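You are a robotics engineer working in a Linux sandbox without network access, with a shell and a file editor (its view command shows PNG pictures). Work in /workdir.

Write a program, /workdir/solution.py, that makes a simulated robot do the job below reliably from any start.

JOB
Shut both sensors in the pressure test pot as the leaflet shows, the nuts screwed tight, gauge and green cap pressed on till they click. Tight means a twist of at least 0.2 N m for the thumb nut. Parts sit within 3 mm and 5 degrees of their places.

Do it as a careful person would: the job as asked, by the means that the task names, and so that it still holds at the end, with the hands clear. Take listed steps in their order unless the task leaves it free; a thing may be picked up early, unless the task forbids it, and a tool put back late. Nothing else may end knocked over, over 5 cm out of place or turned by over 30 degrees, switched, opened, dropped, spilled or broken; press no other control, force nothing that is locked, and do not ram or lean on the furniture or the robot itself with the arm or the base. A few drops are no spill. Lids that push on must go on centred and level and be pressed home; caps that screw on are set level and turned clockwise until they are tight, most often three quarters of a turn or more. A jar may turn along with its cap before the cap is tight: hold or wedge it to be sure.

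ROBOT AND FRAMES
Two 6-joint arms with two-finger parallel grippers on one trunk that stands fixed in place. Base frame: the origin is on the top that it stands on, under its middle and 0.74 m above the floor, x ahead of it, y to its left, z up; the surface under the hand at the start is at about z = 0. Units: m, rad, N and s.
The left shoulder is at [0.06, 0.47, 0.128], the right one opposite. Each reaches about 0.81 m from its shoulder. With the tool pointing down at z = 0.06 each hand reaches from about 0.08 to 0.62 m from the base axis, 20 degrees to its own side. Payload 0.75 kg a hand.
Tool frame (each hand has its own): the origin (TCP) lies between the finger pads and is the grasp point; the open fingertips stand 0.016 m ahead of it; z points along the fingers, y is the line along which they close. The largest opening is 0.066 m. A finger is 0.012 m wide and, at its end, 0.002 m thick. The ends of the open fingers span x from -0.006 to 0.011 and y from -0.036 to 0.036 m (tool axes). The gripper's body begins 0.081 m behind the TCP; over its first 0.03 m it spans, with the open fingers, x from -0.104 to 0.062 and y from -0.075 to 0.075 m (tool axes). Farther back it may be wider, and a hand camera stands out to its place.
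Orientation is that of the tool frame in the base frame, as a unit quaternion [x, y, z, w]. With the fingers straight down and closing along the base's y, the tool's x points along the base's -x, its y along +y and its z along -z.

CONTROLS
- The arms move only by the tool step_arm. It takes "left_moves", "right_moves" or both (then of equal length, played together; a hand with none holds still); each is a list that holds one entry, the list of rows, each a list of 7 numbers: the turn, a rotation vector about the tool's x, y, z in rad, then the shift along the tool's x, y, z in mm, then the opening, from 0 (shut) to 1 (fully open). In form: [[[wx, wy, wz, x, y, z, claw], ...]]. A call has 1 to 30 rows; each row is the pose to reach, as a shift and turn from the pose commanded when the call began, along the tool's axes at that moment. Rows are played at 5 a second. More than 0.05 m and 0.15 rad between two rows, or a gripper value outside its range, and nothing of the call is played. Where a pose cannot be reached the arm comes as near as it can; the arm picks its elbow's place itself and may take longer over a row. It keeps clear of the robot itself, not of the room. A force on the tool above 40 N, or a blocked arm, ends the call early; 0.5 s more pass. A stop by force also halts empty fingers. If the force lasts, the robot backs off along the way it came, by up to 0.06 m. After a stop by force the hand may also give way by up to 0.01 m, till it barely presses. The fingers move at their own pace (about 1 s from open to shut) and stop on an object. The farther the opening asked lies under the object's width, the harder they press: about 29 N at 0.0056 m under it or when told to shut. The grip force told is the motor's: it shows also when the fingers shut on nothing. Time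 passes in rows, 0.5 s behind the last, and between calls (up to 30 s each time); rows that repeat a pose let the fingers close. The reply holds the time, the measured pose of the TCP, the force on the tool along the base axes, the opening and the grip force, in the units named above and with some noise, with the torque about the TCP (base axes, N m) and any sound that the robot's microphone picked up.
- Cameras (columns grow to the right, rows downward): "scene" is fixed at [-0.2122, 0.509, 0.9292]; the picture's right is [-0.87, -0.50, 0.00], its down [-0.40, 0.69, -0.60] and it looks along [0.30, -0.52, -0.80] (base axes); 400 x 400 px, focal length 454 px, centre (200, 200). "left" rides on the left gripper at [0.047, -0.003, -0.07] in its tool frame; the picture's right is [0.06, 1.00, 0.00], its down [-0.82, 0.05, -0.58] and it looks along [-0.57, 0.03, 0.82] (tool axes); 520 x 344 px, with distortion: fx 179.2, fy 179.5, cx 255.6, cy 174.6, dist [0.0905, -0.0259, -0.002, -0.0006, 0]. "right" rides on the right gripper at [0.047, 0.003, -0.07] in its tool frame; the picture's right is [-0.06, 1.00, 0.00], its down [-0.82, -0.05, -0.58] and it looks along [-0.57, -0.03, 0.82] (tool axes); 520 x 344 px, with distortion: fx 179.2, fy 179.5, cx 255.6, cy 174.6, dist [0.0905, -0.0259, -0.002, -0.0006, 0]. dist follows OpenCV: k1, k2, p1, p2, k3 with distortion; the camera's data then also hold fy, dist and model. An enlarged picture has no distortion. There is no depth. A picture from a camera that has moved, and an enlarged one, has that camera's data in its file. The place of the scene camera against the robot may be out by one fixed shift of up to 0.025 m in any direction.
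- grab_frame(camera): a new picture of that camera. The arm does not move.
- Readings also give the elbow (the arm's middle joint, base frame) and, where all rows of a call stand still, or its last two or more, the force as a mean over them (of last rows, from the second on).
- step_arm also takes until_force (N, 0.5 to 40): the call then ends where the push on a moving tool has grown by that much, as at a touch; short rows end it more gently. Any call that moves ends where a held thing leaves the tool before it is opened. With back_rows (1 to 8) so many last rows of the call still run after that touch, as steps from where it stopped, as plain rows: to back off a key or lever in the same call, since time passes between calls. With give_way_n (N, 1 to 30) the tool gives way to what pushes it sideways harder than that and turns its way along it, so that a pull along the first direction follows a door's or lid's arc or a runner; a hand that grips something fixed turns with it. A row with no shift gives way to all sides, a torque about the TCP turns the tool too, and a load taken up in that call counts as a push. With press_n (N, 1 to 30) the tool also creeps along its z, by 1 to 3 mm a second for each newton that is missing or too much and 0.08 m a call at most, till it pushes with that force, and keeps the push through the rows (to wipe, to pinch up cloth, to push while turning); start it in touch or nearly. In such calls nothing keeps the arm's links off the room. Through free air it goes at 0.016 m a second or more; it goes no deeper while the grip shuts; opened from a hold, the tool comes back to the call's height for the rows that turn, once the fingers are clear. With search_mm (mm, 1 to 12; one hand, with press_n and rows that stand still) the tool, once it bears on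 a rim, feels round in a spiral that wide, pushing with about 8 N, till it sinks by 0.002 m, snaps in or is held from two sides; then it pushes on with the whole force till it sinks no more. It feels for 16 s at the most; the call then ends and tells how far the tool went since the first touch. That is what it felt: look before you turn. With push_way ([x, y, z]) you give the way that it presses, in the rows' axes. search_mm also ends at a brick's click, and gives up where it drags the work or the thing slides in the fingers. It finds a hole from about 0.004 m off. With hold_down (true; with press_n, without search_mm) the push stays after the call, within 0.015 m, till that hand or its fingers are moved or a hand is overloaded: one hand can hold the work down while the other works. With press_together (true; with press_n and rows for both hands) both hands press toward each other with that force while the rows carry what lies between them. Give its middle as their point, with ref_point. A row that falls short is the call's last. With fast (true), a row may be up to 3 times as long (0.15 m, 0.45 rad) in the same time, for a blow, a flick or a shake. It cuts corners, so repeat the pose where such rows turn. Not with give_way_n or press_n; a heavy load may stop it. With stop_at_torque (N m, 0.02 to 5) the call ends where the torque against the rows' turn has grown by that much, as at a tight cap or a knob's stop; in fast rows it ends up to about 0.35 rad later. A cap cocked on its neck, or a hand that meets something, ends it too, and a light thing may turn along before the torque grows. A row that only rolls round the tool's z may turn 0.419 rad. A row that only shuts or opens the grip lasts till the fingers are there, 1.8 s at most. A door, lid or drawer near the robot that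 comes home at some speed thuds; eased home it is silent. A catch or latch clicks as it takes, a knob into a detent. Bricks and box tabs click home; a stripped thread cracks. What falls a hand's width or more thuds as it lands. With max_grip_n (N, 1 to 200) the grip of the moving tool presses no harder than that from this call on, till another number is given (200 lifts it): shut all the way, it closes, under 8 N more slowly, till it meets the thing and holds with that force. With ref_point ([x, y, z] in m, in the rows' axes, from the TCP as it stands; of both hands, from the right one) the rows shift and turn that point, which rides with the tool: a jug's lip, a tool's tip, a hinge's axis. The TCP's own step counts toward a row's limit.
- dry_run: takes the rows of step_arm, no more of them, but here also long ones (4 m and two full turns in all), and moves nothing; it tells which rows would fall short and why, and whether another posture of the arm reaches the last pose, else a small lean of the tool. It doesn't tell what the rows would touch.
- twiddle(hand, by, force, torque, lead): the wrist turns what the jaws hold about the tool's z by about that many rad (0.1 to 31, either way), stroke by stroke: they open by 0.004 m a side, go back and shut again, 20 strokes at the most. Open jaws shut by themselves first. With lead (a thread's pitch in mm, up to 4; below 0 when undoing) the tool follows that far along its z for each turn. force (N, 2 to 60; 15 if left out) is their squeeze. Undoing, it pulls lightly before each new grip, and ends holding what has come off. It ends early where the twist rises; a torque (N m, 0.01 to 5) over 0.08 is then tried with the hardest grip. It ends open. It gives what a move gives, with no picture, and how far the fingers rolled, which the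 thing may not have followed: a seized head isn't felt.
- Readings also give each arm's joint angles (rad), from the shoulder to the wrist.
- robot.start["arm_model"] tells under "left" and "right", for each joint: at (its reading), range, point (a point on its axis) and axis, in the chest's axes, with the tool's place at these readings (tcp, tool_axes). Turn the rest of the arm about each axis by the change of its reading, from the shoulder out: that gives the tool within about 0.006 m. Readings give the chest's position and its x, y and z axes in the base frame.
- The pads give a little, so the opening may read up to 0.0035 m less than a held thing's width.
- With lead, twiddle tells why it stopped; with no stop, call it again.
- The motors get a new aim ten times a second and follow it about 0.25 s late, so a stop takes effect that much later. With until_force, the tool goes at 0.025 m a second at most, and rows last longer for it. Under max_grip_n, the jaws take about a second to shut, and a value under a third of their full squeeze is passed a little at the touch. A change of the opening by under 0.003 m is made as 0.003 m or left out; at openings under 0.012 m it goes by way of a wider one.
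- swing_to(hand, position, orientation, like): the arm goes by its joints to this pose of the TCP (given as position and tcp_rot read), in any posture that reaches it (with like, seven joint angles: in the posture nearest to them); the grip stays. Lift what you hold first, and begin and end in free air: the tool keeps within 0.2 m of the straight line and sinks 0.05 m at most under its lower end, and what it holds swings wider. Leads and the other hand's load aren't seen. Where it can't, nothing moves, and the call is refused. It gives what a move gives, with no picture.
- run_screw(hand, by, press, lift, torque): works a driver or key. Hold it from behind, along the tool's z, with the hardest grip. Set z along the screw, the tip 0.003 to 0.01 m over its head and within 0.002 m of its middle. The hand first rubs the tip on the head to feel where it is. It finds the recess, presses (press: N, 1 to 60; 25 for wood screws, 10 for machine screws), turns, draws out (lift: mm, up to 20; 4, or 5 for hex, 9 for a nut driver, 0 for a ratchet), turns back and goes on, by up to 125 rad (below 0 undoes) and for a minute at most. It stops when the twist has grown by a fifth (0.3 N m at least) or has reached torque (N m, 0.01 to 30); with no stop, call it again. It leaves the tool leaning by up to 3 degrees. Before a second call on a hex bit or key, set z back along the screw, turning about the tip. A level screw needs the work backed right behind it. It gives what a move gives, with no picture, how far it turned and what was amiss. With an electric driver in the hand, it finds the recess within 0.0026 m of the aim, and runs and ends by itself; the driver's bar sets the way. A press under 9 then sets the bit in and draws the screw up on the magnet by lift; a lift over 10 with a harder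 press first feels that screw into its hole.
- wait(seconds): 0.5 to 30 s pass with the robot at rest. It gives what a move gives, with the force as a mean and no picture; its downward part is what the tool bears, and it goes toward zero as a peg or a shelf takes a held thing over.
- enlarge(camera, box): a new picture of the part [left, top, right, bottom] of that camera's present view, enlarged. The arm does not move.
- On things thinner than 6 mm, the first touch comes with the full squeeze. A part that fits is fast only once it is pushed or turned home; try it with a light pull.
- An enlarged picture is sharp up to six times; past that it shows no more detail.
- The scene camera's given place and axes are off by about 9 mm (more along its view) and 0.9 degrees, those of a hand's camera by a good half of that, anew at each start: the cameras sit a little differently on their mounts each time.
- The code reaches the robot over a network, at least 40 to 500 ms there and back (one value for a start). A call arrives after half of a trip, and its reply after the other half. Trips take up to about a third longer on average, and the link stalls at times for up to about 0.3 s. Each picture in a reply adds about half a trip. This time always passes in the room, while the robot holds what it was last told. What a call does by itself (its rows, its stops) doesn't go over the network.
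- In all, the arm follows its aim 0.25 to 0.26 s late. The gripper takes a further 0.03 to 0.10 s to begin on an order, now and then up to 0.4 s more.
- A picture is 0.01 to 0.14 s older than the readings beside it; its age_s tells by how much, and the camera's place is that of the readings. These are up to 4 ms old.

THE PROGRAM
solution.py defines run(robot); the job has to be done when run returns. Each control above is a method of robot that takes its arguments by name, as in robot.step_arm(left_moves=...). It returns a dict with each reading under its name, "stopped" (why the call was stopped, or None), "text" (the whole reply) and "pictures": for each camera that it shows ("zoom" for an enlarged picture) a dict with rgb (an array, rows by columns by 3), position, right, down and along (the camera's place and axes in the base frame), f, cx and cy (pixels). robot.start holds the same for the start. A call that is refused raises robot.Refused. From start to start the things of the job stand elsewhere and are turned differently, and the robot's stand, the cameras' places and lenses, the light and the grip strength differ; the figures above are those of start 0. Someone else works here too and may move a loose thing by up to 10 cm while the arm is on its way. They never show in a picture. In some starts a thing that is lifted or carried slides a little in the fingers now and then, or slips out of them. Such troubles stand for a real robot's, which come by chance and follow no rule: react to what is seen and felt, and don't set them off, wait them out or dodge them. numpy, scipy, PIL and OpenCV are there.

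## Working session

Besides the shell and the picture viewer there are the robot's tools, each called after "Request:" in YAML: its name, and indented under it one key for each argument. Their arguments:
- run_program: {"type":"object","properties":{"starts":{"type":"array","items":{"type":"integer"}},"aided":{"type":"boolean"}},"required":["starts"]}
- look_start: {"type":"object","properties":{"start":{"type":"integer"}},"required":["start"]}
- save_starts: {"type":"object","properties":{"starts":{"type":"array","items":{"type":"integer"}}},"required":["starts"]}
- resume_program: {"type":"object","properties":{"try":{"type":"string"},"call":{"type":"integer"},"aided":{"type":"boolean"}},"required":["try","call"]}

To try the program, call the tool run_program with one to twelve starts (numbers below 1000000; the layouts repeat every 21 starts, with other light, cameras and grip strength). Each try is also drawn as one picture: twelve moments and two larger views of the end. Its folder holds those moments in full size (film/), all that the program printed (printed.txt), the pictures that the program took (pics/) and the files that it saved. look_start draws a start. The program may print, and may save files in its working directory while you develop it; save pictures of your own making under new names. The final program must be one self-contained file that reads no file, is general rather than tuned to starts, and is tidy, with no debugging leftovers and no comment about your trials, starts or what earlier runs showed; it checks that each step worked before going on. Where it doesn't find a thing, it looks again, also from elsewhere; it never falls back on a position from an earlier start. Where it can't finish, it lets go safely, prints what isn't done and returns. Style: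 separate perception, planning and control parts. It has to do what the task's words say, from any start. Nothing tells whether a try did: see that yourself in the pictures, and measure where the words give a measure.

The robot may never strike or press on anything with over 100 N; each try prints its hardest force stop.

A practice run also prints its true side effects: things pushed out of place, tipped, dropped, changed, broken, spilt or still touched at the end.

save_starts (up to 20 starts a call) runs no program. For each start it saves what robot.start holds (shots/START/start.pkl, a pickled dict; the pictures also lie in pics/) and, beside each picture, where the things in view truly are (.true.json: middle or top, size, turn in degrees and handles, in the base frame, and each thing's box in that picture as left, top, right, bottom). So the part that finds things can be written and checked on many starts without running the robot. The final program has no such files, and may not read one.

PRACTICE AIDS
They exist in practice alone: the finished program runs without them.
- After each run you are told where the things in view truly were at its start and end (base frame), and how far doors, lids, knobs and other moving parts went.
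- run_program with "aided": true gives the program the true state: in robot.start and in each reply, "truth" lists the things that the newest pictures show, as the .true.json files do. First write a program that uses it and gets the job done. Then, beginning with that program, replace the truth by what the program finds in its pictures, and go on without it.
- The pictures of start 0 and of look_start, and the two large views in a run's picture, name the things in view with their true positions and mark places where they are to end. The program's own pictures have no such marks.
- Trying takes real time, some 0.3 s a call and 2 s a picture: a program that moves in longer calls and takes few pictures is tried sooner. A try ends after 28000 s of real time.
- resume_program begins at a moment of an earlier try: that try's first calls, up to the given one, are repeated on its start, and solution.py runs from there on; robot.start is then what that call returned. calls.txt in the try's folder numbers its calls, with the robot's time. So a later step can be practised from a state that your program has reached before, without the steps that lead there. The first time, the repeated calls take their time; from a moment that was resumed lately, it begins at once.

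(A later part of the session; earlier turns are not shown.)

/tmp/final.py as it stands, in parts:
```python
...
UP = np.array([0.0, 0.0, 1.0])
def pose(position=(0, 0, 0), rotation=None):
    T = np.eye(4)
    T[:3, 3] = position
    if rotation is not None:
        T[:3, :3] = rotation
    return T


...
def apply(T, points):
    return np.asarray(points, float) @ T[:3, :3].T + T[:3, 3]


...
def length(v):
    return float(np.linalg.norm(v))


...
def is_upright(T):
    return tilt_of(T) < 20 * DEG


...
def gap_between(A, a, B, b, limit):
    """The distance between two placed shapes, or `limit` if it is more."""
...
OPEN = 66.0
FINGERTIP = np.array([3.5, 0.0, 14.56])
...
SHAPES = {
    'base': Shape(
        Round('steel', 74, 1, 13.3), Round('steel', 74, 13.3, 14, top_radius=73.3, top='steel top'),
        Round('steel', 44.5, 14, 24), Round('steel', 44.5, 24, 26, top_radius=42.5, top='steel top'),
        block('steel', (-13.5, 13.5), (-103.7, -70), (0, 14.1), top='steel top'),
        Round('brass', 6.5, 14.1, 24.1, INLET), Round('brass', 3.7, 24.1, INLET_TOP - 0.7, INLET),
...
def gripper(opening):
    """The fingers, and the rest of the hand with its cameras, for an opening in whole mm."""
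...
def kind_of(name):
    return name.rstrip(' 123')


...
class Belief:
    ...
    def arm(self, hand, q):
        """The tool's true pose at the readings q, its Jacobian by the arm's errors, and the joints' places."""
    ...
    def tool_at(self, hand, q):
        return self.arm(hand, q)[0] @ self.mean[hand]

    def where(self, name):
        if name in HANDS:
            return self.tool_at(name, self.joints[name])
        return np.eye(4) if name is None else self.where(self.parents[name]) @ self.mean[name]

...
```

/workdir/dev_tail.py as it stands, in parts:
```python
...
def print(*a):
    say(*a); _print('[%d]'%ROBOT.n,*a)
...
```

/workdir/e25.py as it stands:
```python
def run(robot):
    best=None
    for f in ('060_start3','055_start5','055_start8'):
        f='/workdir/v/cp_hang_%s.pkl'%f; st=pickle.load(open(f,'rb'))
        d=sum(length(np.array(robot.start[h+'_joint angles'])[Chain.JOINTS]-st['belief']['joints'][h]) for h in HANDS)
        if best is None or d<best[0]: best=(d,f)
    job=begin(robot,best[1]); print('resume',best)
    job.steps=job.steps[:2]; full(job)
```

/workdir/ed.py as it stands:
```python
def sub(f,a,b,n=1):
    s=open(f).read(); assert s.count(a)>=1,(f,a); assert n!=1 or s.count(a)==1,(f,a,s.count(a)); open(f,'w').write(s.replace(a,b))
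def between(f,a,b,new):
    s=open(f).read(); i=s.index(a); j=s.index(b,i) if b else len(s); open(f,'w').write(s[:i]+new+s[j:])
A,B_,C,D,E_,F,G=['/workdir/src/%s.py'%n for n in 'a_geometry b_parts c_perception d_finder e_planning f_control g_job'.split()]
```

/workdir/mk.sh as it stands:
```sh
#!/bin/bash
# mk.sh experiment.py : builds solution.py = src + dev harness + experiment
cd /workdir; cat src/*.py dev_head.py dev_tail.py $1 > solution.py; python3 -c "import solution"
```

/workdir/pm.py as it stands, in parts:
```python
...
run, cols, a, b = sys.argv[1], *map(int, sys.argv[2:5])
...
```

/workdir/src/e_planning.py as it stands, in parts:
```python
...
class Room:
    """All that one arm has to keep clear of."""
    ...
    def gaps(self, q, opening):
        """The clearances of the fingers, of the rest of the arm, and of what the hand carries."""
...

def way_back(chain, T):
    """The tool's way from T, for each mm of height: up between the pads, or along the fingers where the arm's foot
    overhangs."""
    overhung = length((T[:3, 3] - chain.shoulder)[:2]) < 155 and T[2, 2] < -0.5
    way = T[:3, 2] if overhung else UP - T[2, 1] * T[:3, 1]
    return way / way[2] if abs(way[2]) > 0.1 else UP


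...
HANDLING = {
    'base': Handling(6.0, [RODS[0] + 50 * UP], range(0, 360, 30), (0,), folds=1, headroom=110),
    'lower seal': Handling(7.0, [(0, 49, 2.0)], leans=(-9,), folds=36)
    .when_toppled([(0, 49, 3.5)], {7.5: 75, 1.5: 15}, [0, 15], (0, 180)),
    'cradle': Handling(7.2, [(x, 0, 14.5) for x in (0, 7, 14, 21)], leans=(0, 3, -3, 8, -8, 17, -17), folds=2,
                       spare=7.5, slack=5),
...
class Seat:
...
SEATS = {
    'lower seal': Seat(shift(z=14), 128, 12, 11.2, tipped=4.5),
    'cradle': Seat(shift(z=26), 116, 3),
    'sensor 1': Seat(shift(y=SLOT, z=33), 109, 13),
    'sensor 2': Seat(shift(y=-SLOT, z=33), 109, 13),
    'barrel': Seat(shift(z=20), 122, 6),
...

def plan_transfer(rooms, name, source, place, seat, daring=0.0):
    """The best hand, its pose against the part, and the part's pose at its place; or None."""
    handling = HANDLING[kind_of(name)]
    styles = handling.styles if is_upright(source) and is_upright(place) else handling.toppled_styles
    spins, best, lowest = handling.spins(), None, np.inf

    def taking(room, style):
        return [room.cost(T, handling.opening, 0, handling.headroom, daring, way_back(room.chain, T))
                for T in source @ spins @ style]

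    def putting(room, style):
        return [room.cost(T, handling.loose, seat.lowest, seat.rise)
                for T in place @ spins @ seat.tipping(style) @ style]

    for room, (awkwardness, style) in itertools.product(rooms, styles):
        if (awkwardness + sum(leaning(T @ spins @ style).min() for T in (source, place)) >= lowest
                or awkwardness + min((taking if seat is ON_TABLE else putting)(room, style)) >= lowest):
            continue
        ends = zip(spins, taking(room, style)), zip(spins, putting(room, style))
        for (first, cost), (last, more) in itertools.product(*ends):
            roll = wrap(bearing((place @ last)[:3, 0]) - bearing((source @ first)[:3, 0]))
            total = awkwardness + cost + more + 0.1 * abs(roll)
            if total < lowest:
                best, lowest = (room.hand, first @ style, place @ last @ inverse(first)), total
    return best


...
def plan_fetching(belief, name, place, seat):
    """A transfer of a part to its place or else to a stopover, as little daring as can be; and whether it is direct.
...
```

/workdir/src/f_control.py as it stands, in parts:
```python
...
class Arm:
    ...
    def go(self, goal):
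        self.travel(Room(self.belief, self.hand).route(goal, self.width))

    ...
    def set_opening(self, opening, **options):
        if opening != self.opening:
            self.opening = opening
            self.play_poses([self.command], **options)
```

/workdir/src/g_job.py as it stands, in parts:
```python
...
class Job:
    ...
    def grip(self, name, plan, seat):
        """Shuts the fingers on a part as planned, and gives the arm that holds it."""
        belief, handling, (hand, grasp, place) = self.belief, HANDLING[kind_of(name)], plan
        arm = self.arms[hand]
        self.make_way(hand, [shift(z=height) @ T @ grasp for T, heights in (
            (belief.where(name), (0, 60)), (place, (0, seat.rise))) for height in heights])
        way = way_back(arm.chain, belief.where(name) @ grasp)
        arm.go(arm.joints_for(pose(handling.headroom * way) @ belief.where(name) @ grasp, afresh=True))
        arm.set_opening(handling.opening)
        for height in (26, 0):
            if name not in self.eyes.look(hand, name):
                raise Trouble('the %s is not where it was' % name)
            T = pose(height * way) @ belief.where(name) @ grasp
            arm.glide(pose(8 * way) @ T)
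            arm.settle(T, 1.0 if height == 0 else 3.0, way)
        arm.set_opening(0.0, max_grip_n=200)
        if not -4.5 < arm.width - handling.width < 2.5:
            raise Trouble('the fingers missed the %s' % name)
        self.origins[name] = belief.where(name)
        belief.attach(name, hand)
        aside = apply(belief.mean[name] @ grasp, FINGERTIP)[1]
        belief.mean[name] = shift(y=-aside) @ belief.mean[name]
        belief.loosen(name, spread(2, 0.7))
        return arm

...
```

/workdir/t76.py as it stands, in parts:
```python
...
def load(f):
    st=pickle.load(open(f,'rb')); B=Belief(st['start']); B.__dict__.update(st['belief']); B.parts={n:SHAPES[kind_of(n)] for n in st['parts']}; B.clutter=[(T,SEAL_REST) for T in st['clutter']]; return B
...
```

View /workdir/runs/062_start5/film.png

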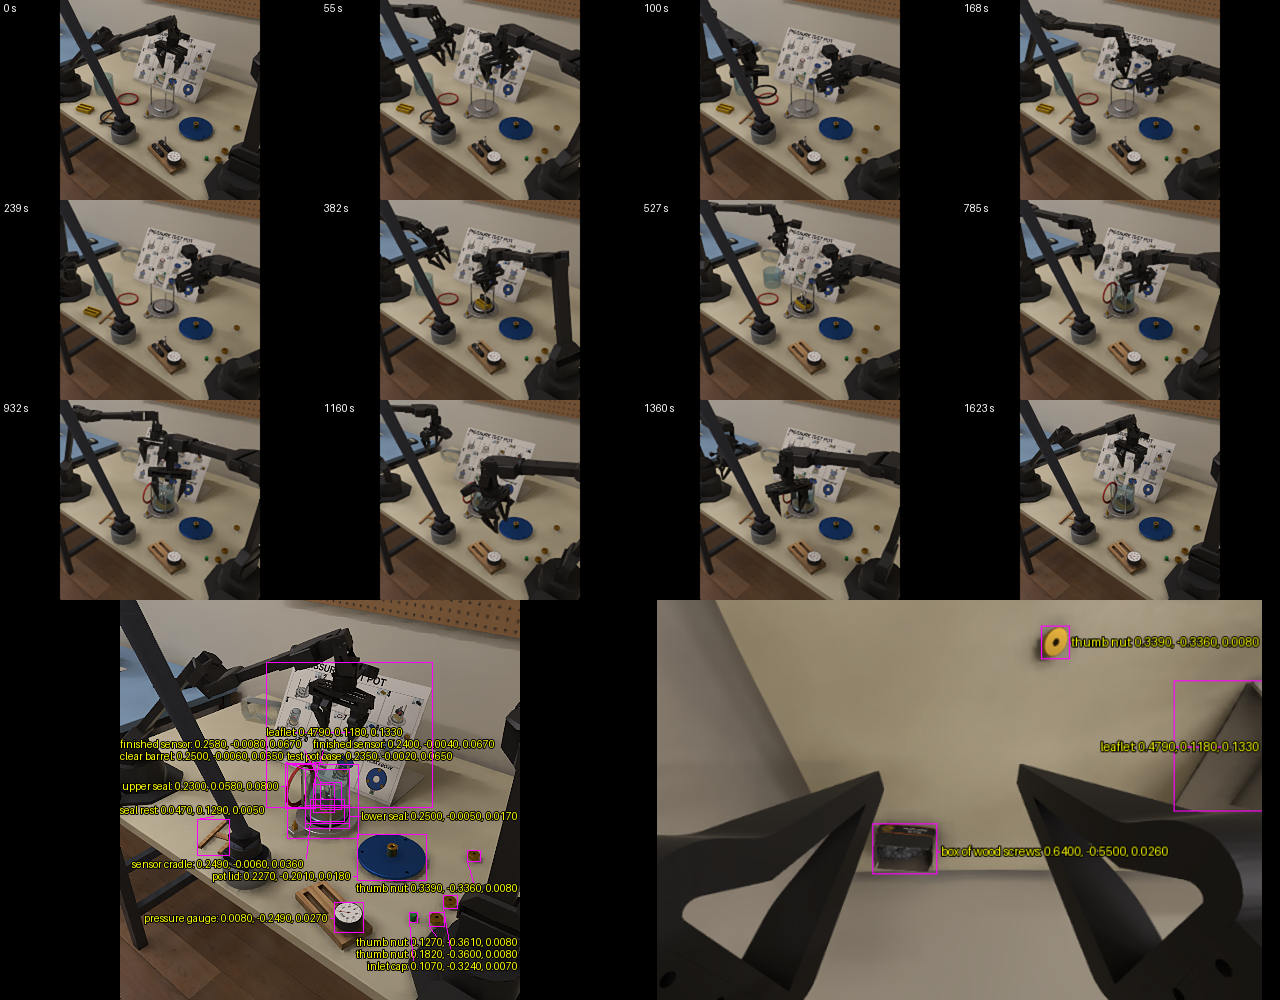

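```bash
cd /workdir && cat t76.py; grep -n "def gripper" -A22 src/b_parts.py
```

```text
from lab import *
def load(f):
    st=pickle.load(open(f,'rb')); B=Belief(st['start']); B.__dict__.update(st['belief']); B.parts={n:SHAPES[kind_of(n)] for n in st['parts']}; B.clutter=[(T,SEAL_REST) for T in st['clutter']]; return B
if __name__=='__main__':
  for run,name in (('060_start3','lower seal'),('055_start5','upper seal'),('055_start8','upper seal')):
    B=load('v/hang_%s.pkl'%run); seat=SEATS[name]; t=time.time()
    try: plan,direct=plan_fetching(B,name,B.where('base')@seat.place,seat)
    except Trouble as e: print(run,e,time.time()-t); continue
    hand,grasp,place=plan; T=B.where(name)@grasp; P=place@grasp
    print(run,hand,'direct',direct,'tip',apply(T,FINGERTIP),'lean %.0f slant %.0f'%((np.pi-tilt_of(T))/DEG,np.degrees(np.arcsin(T[2,1]))),'in ring',apply(grasp,FINGERTIP),'-> ',place[:3,3],'tilt %.0f lean %.0f'%(tilt_of(place)/DEG,(np.pi-tilt_of(P))/DEG),'%.1f s'%(time.time()-t))
81:def gripper(opening):
82-    """The fingers, and the rest of the hand with its cameras, for an opening in whole mm."""
83-    return Shape(finger(1, opening, 0.4), finger(-1, opening, 0.4)), Shape(
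84-        *[block('robot', (-25, 27), across(side, opening, 4, 30), (-73, -40)) for side in (1, -1)],
85-        *[block('robot', rail, (-75, 75), (-82, -73)) for rail in ((-19, -9), (9, 19))],
86-        block('robot', (-19, 19), (-76, 76), (-93, -81)),
87-        block('robot', (-25, 25), (-76, 76), (-102, -92)),
88-        block('robot', (-41, -19), (-13, 13), (-135, -84.5)),
89-        block('robot', (-110, -45), (-26, 26), (-145, -99)),
90-        block('robot', (19, 45), (-7, 7), (-97, -83)),
91-        block('robot', (44, 62), (-11.5, 11.5), (-97, -72.5)),
92-        Round('robot', 42, -225, -102))
93-
94-
95-def kind_of(name):
96-    return name.rstrip(' 123')
97-
98-
99-def other_than(hand):
100-    return HANDS[1 - HANDS.index(hand)]
```

```bash
cd /workdir && cat > t79.py <<'EOF'
from t76 import *
for run,name in (('060_start3','lower seal'),('055_start5','upper seal'),('055_start8','upper seal')):
    B=load('v/hang_%s.pkl'%run); seat=SEATS[name]; t=time.time()
    plan,direct=plan_fetching(B,name,B.where('base')@seat.place,seat)
    hand,grasp,place=plan; T=B.where(name)@grasp; way=way_back(B.chains[hand],T); H=HANDLING[name]
    print(run,hand,direct,'tip',apply(T,FINGERTIP),'z',T[:3,2],'y',T[:3,1],'way',way,'%.0f s'%(time.time()-t))
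    for h in (0,13,26,34,55):
        print('  ',h,[[round(gap_between(pose(h*way)@T,s,B.where(name),SHAPES[name],40),1) for s in gripper(round(o))] for o in (H.opening,66)])
EOF
python3 t79.py; cat lab.py | head -12
```

```text
060_start3 right False tip [229.08  70.26  68.7 ] z [-0.2   0.23 -0.95] y [0.72 0.69 0.02] way [-0.01 -0.01  1.  ] 50 s
   0 [[np.float64(3.2), np.float64(7.5)], [np.float64(10.6), np.float64(7.5)]]
   13 [[np.float64(1.4), np.float64(17.2)], [np.float64(8.9), np.float64(16.5)]]
   26 [[np.float64(-0.4), np.float64(29.2)], [np.float64(7.3), np.float64(28.7)]]
   34 [[np.float64(1.7), np.float64(36.7)], [np.float64(6.2), np.float64(36.4)]]
   55 [[np.float64(12.9), 40], [np.float64(7.8), 40]]
055_start5 left True tip [275.78  56.78  71.4 ] z [ 0.03 -0.76 -0.65] y [-0.99 -0.09  0.05] way [0.05 0.   1.  ] 4 s
   0 [[np.float64(5.8), np.float64(19.5)], [np.float64(18.8), np.float64(19.5)]]
   13 [[np.float64(0.1), np.float64(21.6)], [np.float64(10.7), np.float64(21.1)]]
   26 [[np.float64(-1.3), np.float64(28.6)], [np.float64(2.9), np.float64(28.4)]]
   34 [[np.float64(-2.7), np.float64(33.8)], [np.float64(-1.4), np.float64(33.5)]]
   55 [[np.float64(4.4), 40], [np.float64(-0.9), 40]]
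055_start8 right True tip [ 73.76 -58.82  42.18] z [ 0.12  0.41 -0.9 ] y [ 0.97 -0.25  0.02] way [-0.02  0.01  1.  ] 12 s
   0 [[np.float64(5.8), np.float64(19.5)], [np.float64(18.8), np.float64(19.5)]]
   13 [[np.float64(3.1), np.float64(26.2)], [np.float64(15.4), np.float64(25.9)]]
   26 [[np.float64(1.3), np.float64(35.7)], [np.float64(11.9), np.float64(35.4)]]
   34 [[np.float64(4.0), 40], [np.float64(9.8), 40]]
   55 [[np.float64(15.6), 40], [np.float64(13.3), 40]]
# offline helpers around the src parts
import pickle, glob, os, sys, time
for _f in sorted(glob.glob('/workdir/src/*.py')): exec(compile(open(_f).read(),_f,'exec'))
np.set_printoptions(precision=2,suppress=True,linewidth=170)
TN={'test pot base':'base','lower seal':'lower seal','upper seal':'upper seal','sensor cradle':'cradle','clear barrel':'barrel','pot lid':'lid','thumb nut':'nut','pressure gauge':'gauge','inlet cap':'cap','finished sensor':'sensor','sensor holder':'holder'}
def truth_poses(truths):
    P={}
    for tr in truths:
        for t in tr or []:
            if t['name'] not in TN: continue
            k=TN[t['name']]; c=np.array(t['centre'])*1000
            T=shift(c[0],c[1],t['foot_top_z'][0]*1000)@turn(z=t['yaw']*DEG)
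```

```bash
cd /workdir && cat > /tmp/e.py <<'EOF'
from ed import *
sub(E_,'''def plan_transfer(rooms, name, source, place, seat, daring=0.0):''','''def grazing(name, source, T, way):
    """The cost of the hand's brushing a toppled part as it comes down to T."""
    handling, shape = HANDLING[kind_of(name)], SHAPES[kind_of(name)]

    def gap(height, opening):
        return min(gap_between(pose(height * way) @ T, body, source, shape, 2.0) for body in gripper(round(opening)))

    if gap(handling.headroom, OPEN) < 2.0:
        return np.inf
    return 2.0 - min(gap(height, handling.opening) for height in (13, 26, 40))


def plan_transfer(rooms, name, source, place, seat, daring=0.0):''')
sub(E_,'''    def taking(room, style):
        return [room.cost(T, handling.opening, 0, handling.headroom, daring, way_back(room.chain, T))
                for T in source @ spins @ style]
''','''    def reaching(room, T):
        way = way_back(room.chain, T)
        cost = room.cost(T, handling.opening, 0, handling.headroom, daring, way)
        return cost if cost == np.inf or is_upright(source) else cost + grazing(name, source, T, way)

    def taking(room, style):
        return [reaching(room, T) for T in source @ spins @ style]
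''')
EOF
PYTHONPATH=. python3 /tmp/e.py; python3 t79.py; ls v/*.pkl
```

```text
060_start3 right False tip [229.08  70.26  68.7 ] z [-0.2   0.23 -0.95] y [0.72 0.69 0.02] way [-0.01 -0.01  1.  ] 47 s
   0 [[np.float64(3.2), np.float64(7.5)], [np.float64(10.6), np.float64(7.5)]]
   13 [[np.float64(1.4), np.float64(17.2)], [np.float64(8.9), np.float64(16.5)]]
   26 [[np.float64(-0.4), np.float64(29.2)], [np.float64(7.3), np.float64(28.7)]]
   34 [[np.float64(1.7), np.float64(36.7)], [np.float64(6.2), np.float64(36.4)]]
   55 [[np.float64(12.9), 40], [np.float64(7.8), 40]]
v/bel_005_start0.pkl
v/bel_005_start1.pkl
v/cp_hang_055_start5.pkl
v/cp_hang_055_start8.pkl
v/cp_hang_060_start3.pkl
v/hang_055_start5.pkl
v/hang_055_start8.pkl
v/hang_060_start3.pkl
v/poses_038_start1_left.pkl
  File "/workdir/t79.py", line 4, in <module>
    plan,direct=plan_fetching(B,name,B.where('base')@seat.place,seat)
                ~~~~~~~~~~~~~^^^^^^^^^^^^^^^^^^^^^^^^^^^^^^^^^^^^^^^^
  File "/workdir/src/e_planning.py", line 399, in plan_fetching
    raise Trouble('no hand can bring the %s to its place' % name)
lab.Trouble: no hand can bring the upper seal to its place
```

```bash
cd /workdir && cat > /tmp/e.py <<'EOF'
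from ed import *
between(E_,'def grazing(','def plan_transfer(','')
between(E_,'    def reaching(room, T):','    def putting(room, style):','''    def taking(room, style):
        return [room.cost(T, handling.opening, 0, handling.headroom, daring, way_back(room.chain, T))
                for T in source @ spins @ style]

''')
sub(G,'''        way = way_back(arm.chain, belief.where(name) @ grasp)
        arm.go(''','''        way = way_back(arm.chain, belief.where(name) @ grasp)
        if not is_upright(belief.where(name)):
            arm.set_opening(min(arm.opening, handling.opening))
        arm.go(''')
EOF
PYTHONPATH=. python3 /tmp/e.py; diff <(cat old/src_058/*.py) <(cat src/*.py) | grep -c '^[<>]'; ./mk.sh e25.py
```

```text
58
```

Request:
resume_program:
  try: "055_start5"
  call: 334
  aided: true

```text
start 5: the program ran to its end; ended at 1728 s after 353 calls; force stops 0; side effects: none; picture: runs/064_start5/film.png
truly, at the start (base frame, m): test pot base middle [0.235, -0.002, 0.065], turned -103.0 degrees; lower seal middle [0.047, 0.129, 0.012], turned -74.0 degrees; sensor cradle middle [0.009, 0.274, 0.01], turned -74.0 degrees; finished sensor middle [0.012, -0.171, 0.038], turned -106.0 degrees; finished sensor middle [0.045, -0.18, 0.038], turned -106.0 degrees; clear barrel middle [0.18, 0.338, 0.045], turned -111.0 degrees; upper seal middle [0.204, 0.187, 0.004], turned -107.0 degrees; pot lid middle [0.227, -0.201, 0.018], turned -87.0 degrees; thumb nut middle [0.127, -0.361, 0.008], turned -87.0 degrees; thumb nut middle [0.339, -0.336, 0.008], turned -120.0 degrees; thumb nut middle [0.182, -0.36, 0.008], turned -123.0 degrees; pressure gauge middle [0.008, -0.248, 0.027], turned -106.0 degrees; inlet cap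 middle [0.107, -0.324, 0.007], turned -92.0 degrees; leaflet middle [0.479, 0.118, 0.133], turned -88.0 degrees; box of wood screws middle [0.64, -0.55, 0.026], turned -98.0 degrees; seal rest middle [0.047, 0.129, 0.005], turned -74.0 degrees
truly, at the end (base frame, m): test pot base middle [0.235, -0.002, 0.065], turned -103.0 degrees; lower seal middle [0.25, -0.005, 0.017], turned -68.0 degrees; sensor cradle middle [0.249, -0.006, 0.036], turned -103.0 degrees; finished sensor middle [0.24, -0.004, 0.067], turned -103.0 degrees; finished sensor middle [0.258, -0.008, 0.067], turned -103.0 degrees; clear barrel middle [0.25, -0.006, 0.065], turned -116.0 degrees; upper seal middle [0.233, 0.058, 0.08], turned -178.0 degrees; pot lid middle [0.227, -0.201, 0.018], turned -87.0 degrees; thumb nut middle [0.127, -0.361, 0.008], turned -87.0 degrees; thumb nut middle [0.339, -0.336, 0.008], turned -120.0 degrees; thumb nut middle [0.182, -0.36, 0.008], turned -123.0 degrees; pressure gauge middle [0.008, -0.249, 0.027], turned -106.0 degrees; inlet cap middle [0.107, -0.324, 0.007], turned -92.0 degrees; leaflet middle [0.479, 0.118, 0.133], turned -88.0 degrees; seal rest middle [0.047, 0.129, 0.005], turned -74.0 degrees; box of wood screws middle [0.64, -0.55, 0.026], turned -98.0 degrees
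[334] resume (0.0032892998609994344, '/workdir/v/cp_hang_055_start5.pkl')
[342] Trouble: the upper seal is not where it was
[388] Trouble: the upper seal is not to be found
[439] Trouble: the upper seal is not to be found
[493] Trouble: the upper seal is not where it was
[540] Trouble: the upper seal is not to be found
[602] Trouble: the upper seal is not to be found
[644] Trouble: the upper seal is not to be found
[680] Trouble: the upper seal is not where it was
[680] Giving up: Trouble('all tries with the upper seal have failed')
[687] Not done: 2 steps from put in the upper seal
```

```bash
cd /workdir && grep -v "stock\|votes" runs/064_start5/log.txt | cut -c1-200 | head -24; ls runs/064_start5/fit_3[34]*; cat pm.py; python3 - <<'EOF'
import cv2,glob,numpy as np
fs=sorted(glob.glob('/workdir/runs/064_start5/fit_3[34]*.jpg'))[:3]
ims=[cv2.resize(cv2.imread(f),None,fx=1,fy=1) for f in fs]
h=max(i.shape[0] for i in ims)
cv2.imwrite('/workdir/v/a.png',np.hstack([np.pad(i,((0,h-i.shape[0]),(0,0),(0,0))) for i in ims]))
print([i.shape for i in ims])
EOF
```

```text
[334|0s] resume (0.0032892998609994344, '/workdir/v/cp_hang_055_start5.pkl')
[334|0s] CHECKPOINT 02
[334|0s] ===== put in the upper seal
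[334|0s] pick upper seal left at [274.96  70.12  78.14] lean 50 to [246.24  -5.42 103.37]
[339|752s]   look left upper seal:178/0.79/19
[342|756s]   look left !upper seal:195/0.08/1
[342|756s] Trouble: the upper seal is not where it was
[342|756s] recover upper seal believed [226.7   54.04  78.67] None truth [([0.215, 0.057, 0.083], 87)]
[388|882s] Trouble: the upper seal is not to be found
[388|882s] recover upper seal believed [226.86  54.04  78.66] None truth [([0.231, 0.058, 0.08], 87)]
[400|915s] identify upper seal False 4 lead [244.14  57.22  49.09] at [226.52  58.02  78.85] tilt 87 yaw -175 good 0 truth [([0.231, 0.058, 0.08], 87)]
[439|1032s] Trouble: the upper seal is not to be found
[439|1032s] recover upper seal believed [226.89  54.04  78.67] None truth [([0.231, 0.058, 0.08], 87)]
[451|1064s] identify upper seal False 4 lead [221.33  55.8   48.94] at [226.56  58.02  78.86] tilt 87 yaw -175 good 0 truth [([0.231, 0.058, 0.08], 87)]
[472|1128s] identify upper seal False 4 lead [234.07  14.74  40.87] at [226.52  57.99  78.84] tilt 87 yaw -175 good 0 truth [([0.231, 0.058, 0.08], 87)]
[483|1155s] identify upper seal True 4 lead [214.59  31.55  61.22] at [228.21  58.27  79.08] tilt 87 yaw -176 good 4 truth [([0.231, 0.058, 0.08], 87)]
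[485|1164s] pick upper seal left at [277.04  69.46  75.58] lean 50 to [246.51  -5.46 103.32]
[490|1183s]   look left upper seal:161/0.84/7
[493|1188s]   look left !upper seal:204/0.07/0
[493|1188s] Trouble: the upper seal is not where it was
[493|1188s] recover upper seal believed [228.37  54.25  78.82] None truth [([0.216, 0.058, 0.083], 87)]
[540|1318s] Trouble: the upper seal is not to be found
[540|1318s] recover upper seal believed [228.4   54.2   78.83] None truth [([0.231, 0.058, 0.08], 87)]
[554|1356s] identify upper seal False 4 lead [214.82  54.97  48.99] at [228.19  58.2   79.02] tilt 87 yaw -177 good 0 truth [([0.231, 0.058, 0.08], 87)]
runs/064_start5/fit_339.jpg
runs/064_start5/fit_342.jpg
"""pm.py RUN cols a b [step]: montage of the zoom pictures numbered a..b"""
import glob, sys, cv2, numpy as np, os
run, cols, a, b = sys.argv[1], *map(int, sys.argv[2:5])
step = int(sys.argv[5]) if len(sys.argv) > 5 else 1
fs = [f for f in sorted(glob.glob('runs/%s/pics/*_zoom.png' % run)) if a <= int(os.path.basename(f)[:3]) <= b][::step]
ims = []
for f in fs:
    im = cv2.resize(cv2.imread(f), (390, 260), interpolation=cv2.INTER_AREA)
    im = (255 * (im / 255.) ** 0.75).astype(np.uint8)
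    cv2.putText(im, os.path.basename(f)[:3], (3, 14), 0, 0.5, (0, 255, 255), 1); ims.append(im)
while len(ims) % cols: ims.append(ims[0] * 0)
cv2.imwrite('v/a.png', np.vstack([np.hstack(ims[i:i + cols]) for i in range(0, len(ims), cols)]))
print(len(fs))
[(347, 520, 3), (347, 520, 3)]
```

View /workdir/v/a.png

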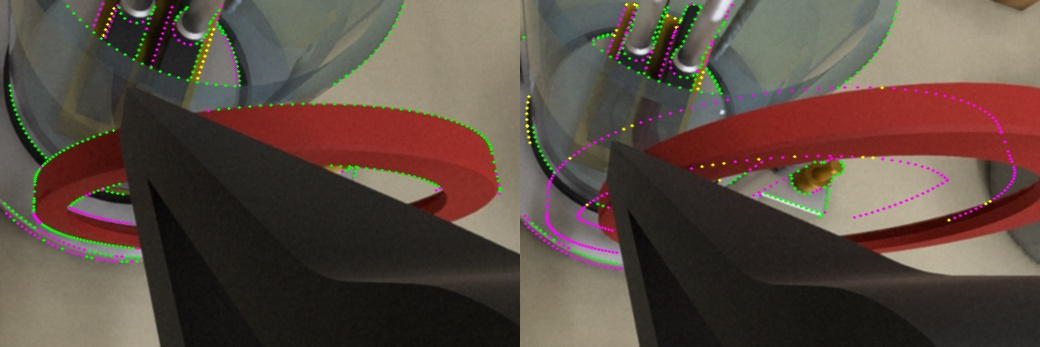

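```bash
cd /workdir && cat > /tmp/e.py <<'EOF'
from ed import *
sub(G,'''        way = way_back(arm.chain, belief.where(name) @ grasp)
        if not is_upright(belief.where(name)):
            arm.set_opening(min(arm.opening, handling.opening))
''','''        way = way_back(arm.chain, belief.where(name) @ grasp, on_edge(name, belief.where(name)))
''')
sub(E_,'''def way_back(chain, T):
    """The tool's way from T, for each mm of height: up between the pads, or along the fingers where the arm's foot
    overhangs."""
    overhung = length((T[:3, 3] - chain.shoulder)[:2]) < 155 and T[2, 2] < -0.5
    way = T[:3, 2] if overhung else UP - T[2, 1] * T[:3, 1]
''','''def on_edge(name, T):
    return 'seal' in name and not is_upright(T)


def way_back(chain, T, overhung=False):
    """The tool's way from T, for each mm of height: up between the pads, or along the fingers where the arm's foot
    or a ring on edge overhangs."""
    overhung = overhung or length((T[:3, 3] - chain.shoulder)[:2]) < 155 and T[2, 2] < -0.5
    way = T[:3, 2] if overhung else UP - T[2, 1] * T[:3, 1]
''')
sub(E_,'''        return [room.cost(T, handling.opening, 0, handling.headroom, daring, way_back(room.chain, T))
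                for T in source @ spins @ style]
''','''        return [room.cost(T, handling.opening, 0, handling.headroom, daring,
                          way_back(room.chain, T, on_edge(name, source))) for T in source @ spins @ style]
''')
EOF
PYTHONPATH=. python3 /tmp/e.py; sed -i 's/way=way_back(B.chains\[hand\],T)/way=way_back(B.chains[hand],T,True)/; s/round(gap_between(pose(h\*way)@T,s,B.where(name),SHAPES\[name\],40),1)/float(round(gap_between(pose(h*way)@T,s,B.where(name),SHAPES[name],40),1))/' t79.py; python3 t79.py; ./mk.sh e25.py
```

```text
060_start3 right False tip [229.08  70.26  68.7 ] z [-0.2   0.23 -0.95] y [0.72 0.69 0.02] way [ 0.21 -0.24  1.  ] 41 s
   0 [[3.2, 7.5], [10.6, 7.5]]
   13 [[4.0, 19.2], [12.9, 18.7]]
   26 [[6.5, 32.4], [15.2, 31.8]]
   34 [[11.2, 40.0], [16.6, 40.0]]
   55 [[25.8, 40.0], [25.2, 40.0]]
055_start5 left True tip [275.78  56.78  71.4 ] z [ 0.03 -0.76 -0.65] y [-0.99 -0.09  0.05] way [-0.05  1.18  1.  ] 4 s
   0 [[5.8, 19.5], [18.8, 19.5]]
   13 [[5.8, 36.1], [21.6, 35.9]]
   26 [[21.1, 40.0], [25.2, 40.0]]
   34 [[31.2, 40.0], [32.0, 40.0]]
   55 [[40.0, 40.0], [40.0, 40.0]]
055_start8 right True tip [ 73.76 -58.82  42.18] z [ 0.12  0.41 -0.9 ] y [ 0.97 -0.25  0.02] way [-0.14 -0.46  1.  ] 12 s
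   0 [[5.8, 19.5], [18.8, 19.5]]
   13 [[5.6, 31.1], [20.9, 31.0]]
   26 [[11.1, 40.0], [22.7, 40.0]]
   34 [[18.5, 40.0], [24.3, 40.0]]
   55 [[37.8, 40.0], [37.9, 40.0]]
```

Request:
resume_program:
  try: "055_start5"
  call: 334
  aided: true

```text
start 5: the program ran to its end; ended at 951 s after 115 calls; force stops 0; side effects: none; picture: runs/065_start5/film.png
truly, at the start (base frame, m): test pot base middle [0.235, -0.002, 0.065], turned -103.0 degrees; lower seal middle [0.047, 0.129, 0.012], turned -74.0 degrees; sensor cradle middle [0.009, 0.274, 0.01], turned -74.0 degrees; finished sensor middle [0.012, -0.171, 0.038], turned -106.0 degrees; finished sensor middle [0.045, -0.18, 0.038], turned -106.0 degrees; clear barrel middle [0.18, 0.338, 0.045], turned -111.0 degrees; upper seal middle [0.204, 0.187, 0.004], turned -107.0 degrees; pot lid middle [0.227, -0.201, 0.018], turned -87.0 degrees; thumb nut middle [0.127, -0.361, 0.008], turned -87.0 degrees; thumb nut middle [0.339, -0.336, 0.008], turned -120.0 degrees; thumb nut middle [0.182, -0.36, 0.008], turned -123.0 degrees; pressure gauge middle [0.008, -0.248, 0.027], turned -106.0 degrees; inlet cap middle [0.107, -0.324, 0.007], turned -92.0 degrees; leaflet middle [0.479, 0.118, 0.133], turned -88.0 degrees; box of wood screws middle [0.64, -0.55, 0.026], turned -98.0 degrees; seal rest middle [0.047, 0.129, 0.005], turned -74.0 degrees
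truly, at the end (base frame, m): test pot base middle [0.235, -0.002, 0.065], turned -103.0 degrees; lower seal middle [0.251, -0.006, 0.017], turned -61.0 degrees; sensor cradle middle [0.25, -0.006, 0.036], turned -103.0 degrees; finished sensor middle [0.24, -0.004, 0.067], turned -103.0 degrees; finished sensor middle [0.259, -0.009, 0.067], turned -103.0 degrees; clear barrel middle [0.25, -0.006, 0.065], turned -106.0 degrees; upper seal middle [0.25, -0.006, 0.109], turned 92.0 degrees; pot lid middle [0.25, -0.005, 0.126], turned -103.0 degrees; thumb nut middle [0.127, -0.361, 0.008], turned -87.0 degrees; thumb nut middle [0.339, -0.336, 0.008], turned -120.0 degrees; thumb nut middle [0.182, -0.36, 0.008], turned -123.0 degrees; pressure gauge middle [0.008, -0.249, 0.027], turned -106.0 degrees; inlet cap middle [0.107, -0.324, 0.007], turned -92.0 degrees; seal rest middle [0.047, 0.129, 0.005], turned -74.0 degrees; leaflet middle [0.479, 0.118, 0.133], turned -88.0 degrees; box of wood screws middle [0.64, -0.55, 0.026], turned -98.0 degrees
[334] resume (0.0032892998609994344, '/workdir/v/cp_hang_055_start5.pkl')
[374] Trouble: the left hand meets something
[446] Trouble: the left hand has no room where it has to go
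[449] The pot is shut.
```

```bash
cd /workdir && grep -l "no room\|no clear way" runs/05[5-9]*/printed.txt; grep -v "stock\|votes\|look\|peck" runs/065_start5/log.txt | cut -c1-200 | tail -24; cat > t80.py <<'EOF'
from t76 import *
st=pickle.load(open('runs/065_start5/cp_01.pkl','rb'))
B=load('runs/065_start5/cp_01.pkl'); q=st['extra']['homes']['left']
print(Room(B,'left').gaps(q,66), B.tool_at('left',q)[:3,3], B.where('leaflet')[:3,3])
for n in B.parts:
    g=min(gap_between(B.tool_at('left',q),s,B.where(n),B.parts[n],60) for s in gripper(66))
    if g<60: print(n,g)
print('right at', B.where('right')[:3,3], st['extra']['homes'])
EOF
python3 t80.py
```

```text
[368|806s] inspect upper seal [ 0.9   1.33 13.58] tilt 0.66 change [-0.21 -0.22 -0.03  0.01 -0.18  0.49]
[374|820s] Trouble: the left hand meets something
[374|820s] recover upper seal believed [246.13  -6.63 115.13] left truth [([0.25, -0.007, 0.12], 1)]
[382|830s] inspect upper seal [-1.65  0.28 32.15] tilt 0.67 change [-0.25 -0.25  0.   -0.28 -0.2   0.43]
[389|842s] inspect upper seal [-0.03 -0.04 12.8 ] tilt 0.17 change [-0.17 -0.27  0.    0.24 -0.34  0.03]
[399|859s] inspect upper seal [ 1.24 -0.17 14.21] tilt 0.92 change [-0.22 -0.33  0.01  0.16  0.09  0.09]
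[406|875s]   settle 1.0 False tries 7 [ 1.59  1.25 -3.38] 0.55 deg
[410|879s] inspect upper seal [-1.04  0.3   5.28] tilt 0.57 change [-0.46 -0.18  0.02  0.23 -0.55  0.25]
[410|879s] release upper seal [-1.04  0.3   5.28] F [-1.2, 1.9, 1.5]
[414|884s] DONE? upper seal [0.41 0.25 0.3 ] tilt 0.3 yaw 135.0 truth {'centre': [0.25, -0.006, 0.109], 'yaw': 92.0, 'tilt': 0, 'foot_top_z': [0.105, 0.113]}
[414|884s] CHECKPOINT 01
[414|884s] ===== put in the lid
[414|884s] pick lid right at [ 225.41 -208.06   31.55] lean 15 to [246.36  -5.31 106.77]
[428|915s] held: width 20.2 vs plan [ 0.06  0.15 -1.58  0.12  1.04  0.48]
[431|921s] inspect lid [ 2.83  1.29 28.34] tilt 0.93 change [ 0.06  0.2  -0.01  0.43  0.13 -0.25]
[436|928s] inspect lid [-0.17  0.08 24.05] tilt 0.14 change [-0.05 -0.05  0.04  0.13  0.01 -0.36]
[441|936s] inspect lid [-0.58  0.7  -0.03] tilt 0.19 change [-0.21  0.12 -0.31 -0.01  0.19 -0.11]
[441|936s] release lid [-0.58  0.7  -0.03] F [2.2, 4.6, 2.6]
[445|940s] DONE? lid [-0.36  0.13  0.07] tilt 0.2 yaw 119.8 truth {'centre': [0.25, -0.005, 0.126], 'yaw': -103.0, 'tilt': 0, 'foot_top_z': [0.108, 0.143]}
[446|942s] Trouble: the left hand has no room where it has to go
[449|951s] The pot is shut.
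[449|951s] errors base [-4. -0. -1.] lid [-3. -0. -1.] gauge [-5.  0.  1.] nut 1 [-5. -1.  1.] nut 2 [-4. -0.  0.] nut 3 [-4. -1. -1.] cap [-5. -1.  1.] holder [-5. -0.  0.] sensor 1 [-3. -0. -1.] sen
[449|951s]    left [ 0.79  0.8   0.31 -1.93  0.25 -0.65  0.   -0.05 -0.16 -0.28 -0.05  0.  ] cam [-0.1   0.48  0.35 -1.27  0.11  6.17] fr [ 0.18  7.54 -1.73  0.17 -0.67  0.16] [0.99 0.98 0.97 0.83 1.1
[449|951s]    right [ 0.19  0.44  0.04 -0.79  0.83 -0.54  0.   -0.17  0.08 -0.14 -0.55  0.  ] cam [ 0.27  0.26 -0.27  2.11  0.07 -6.9 ] fr [ 1.65 -2.82 -0.54  0.35 -1.49  0.74] [1.07 1.21 1.01 0.87 0.
[40. 40. 40.] [288.86  -2.6  205.95] [481.57 120.31   0.02]
right at [ 189.85 -160.12  207.26] {'left': array([1.12, 0.76, 0.45, 0.  , 1.96, 1.12]), 'right': array([ 0.07, -0.06,  1.61, -0.  ,  1.61,  0.07])}
```

```bash
cd /workdir && ./mk.sh e24.py
```

```text
(no output)
```

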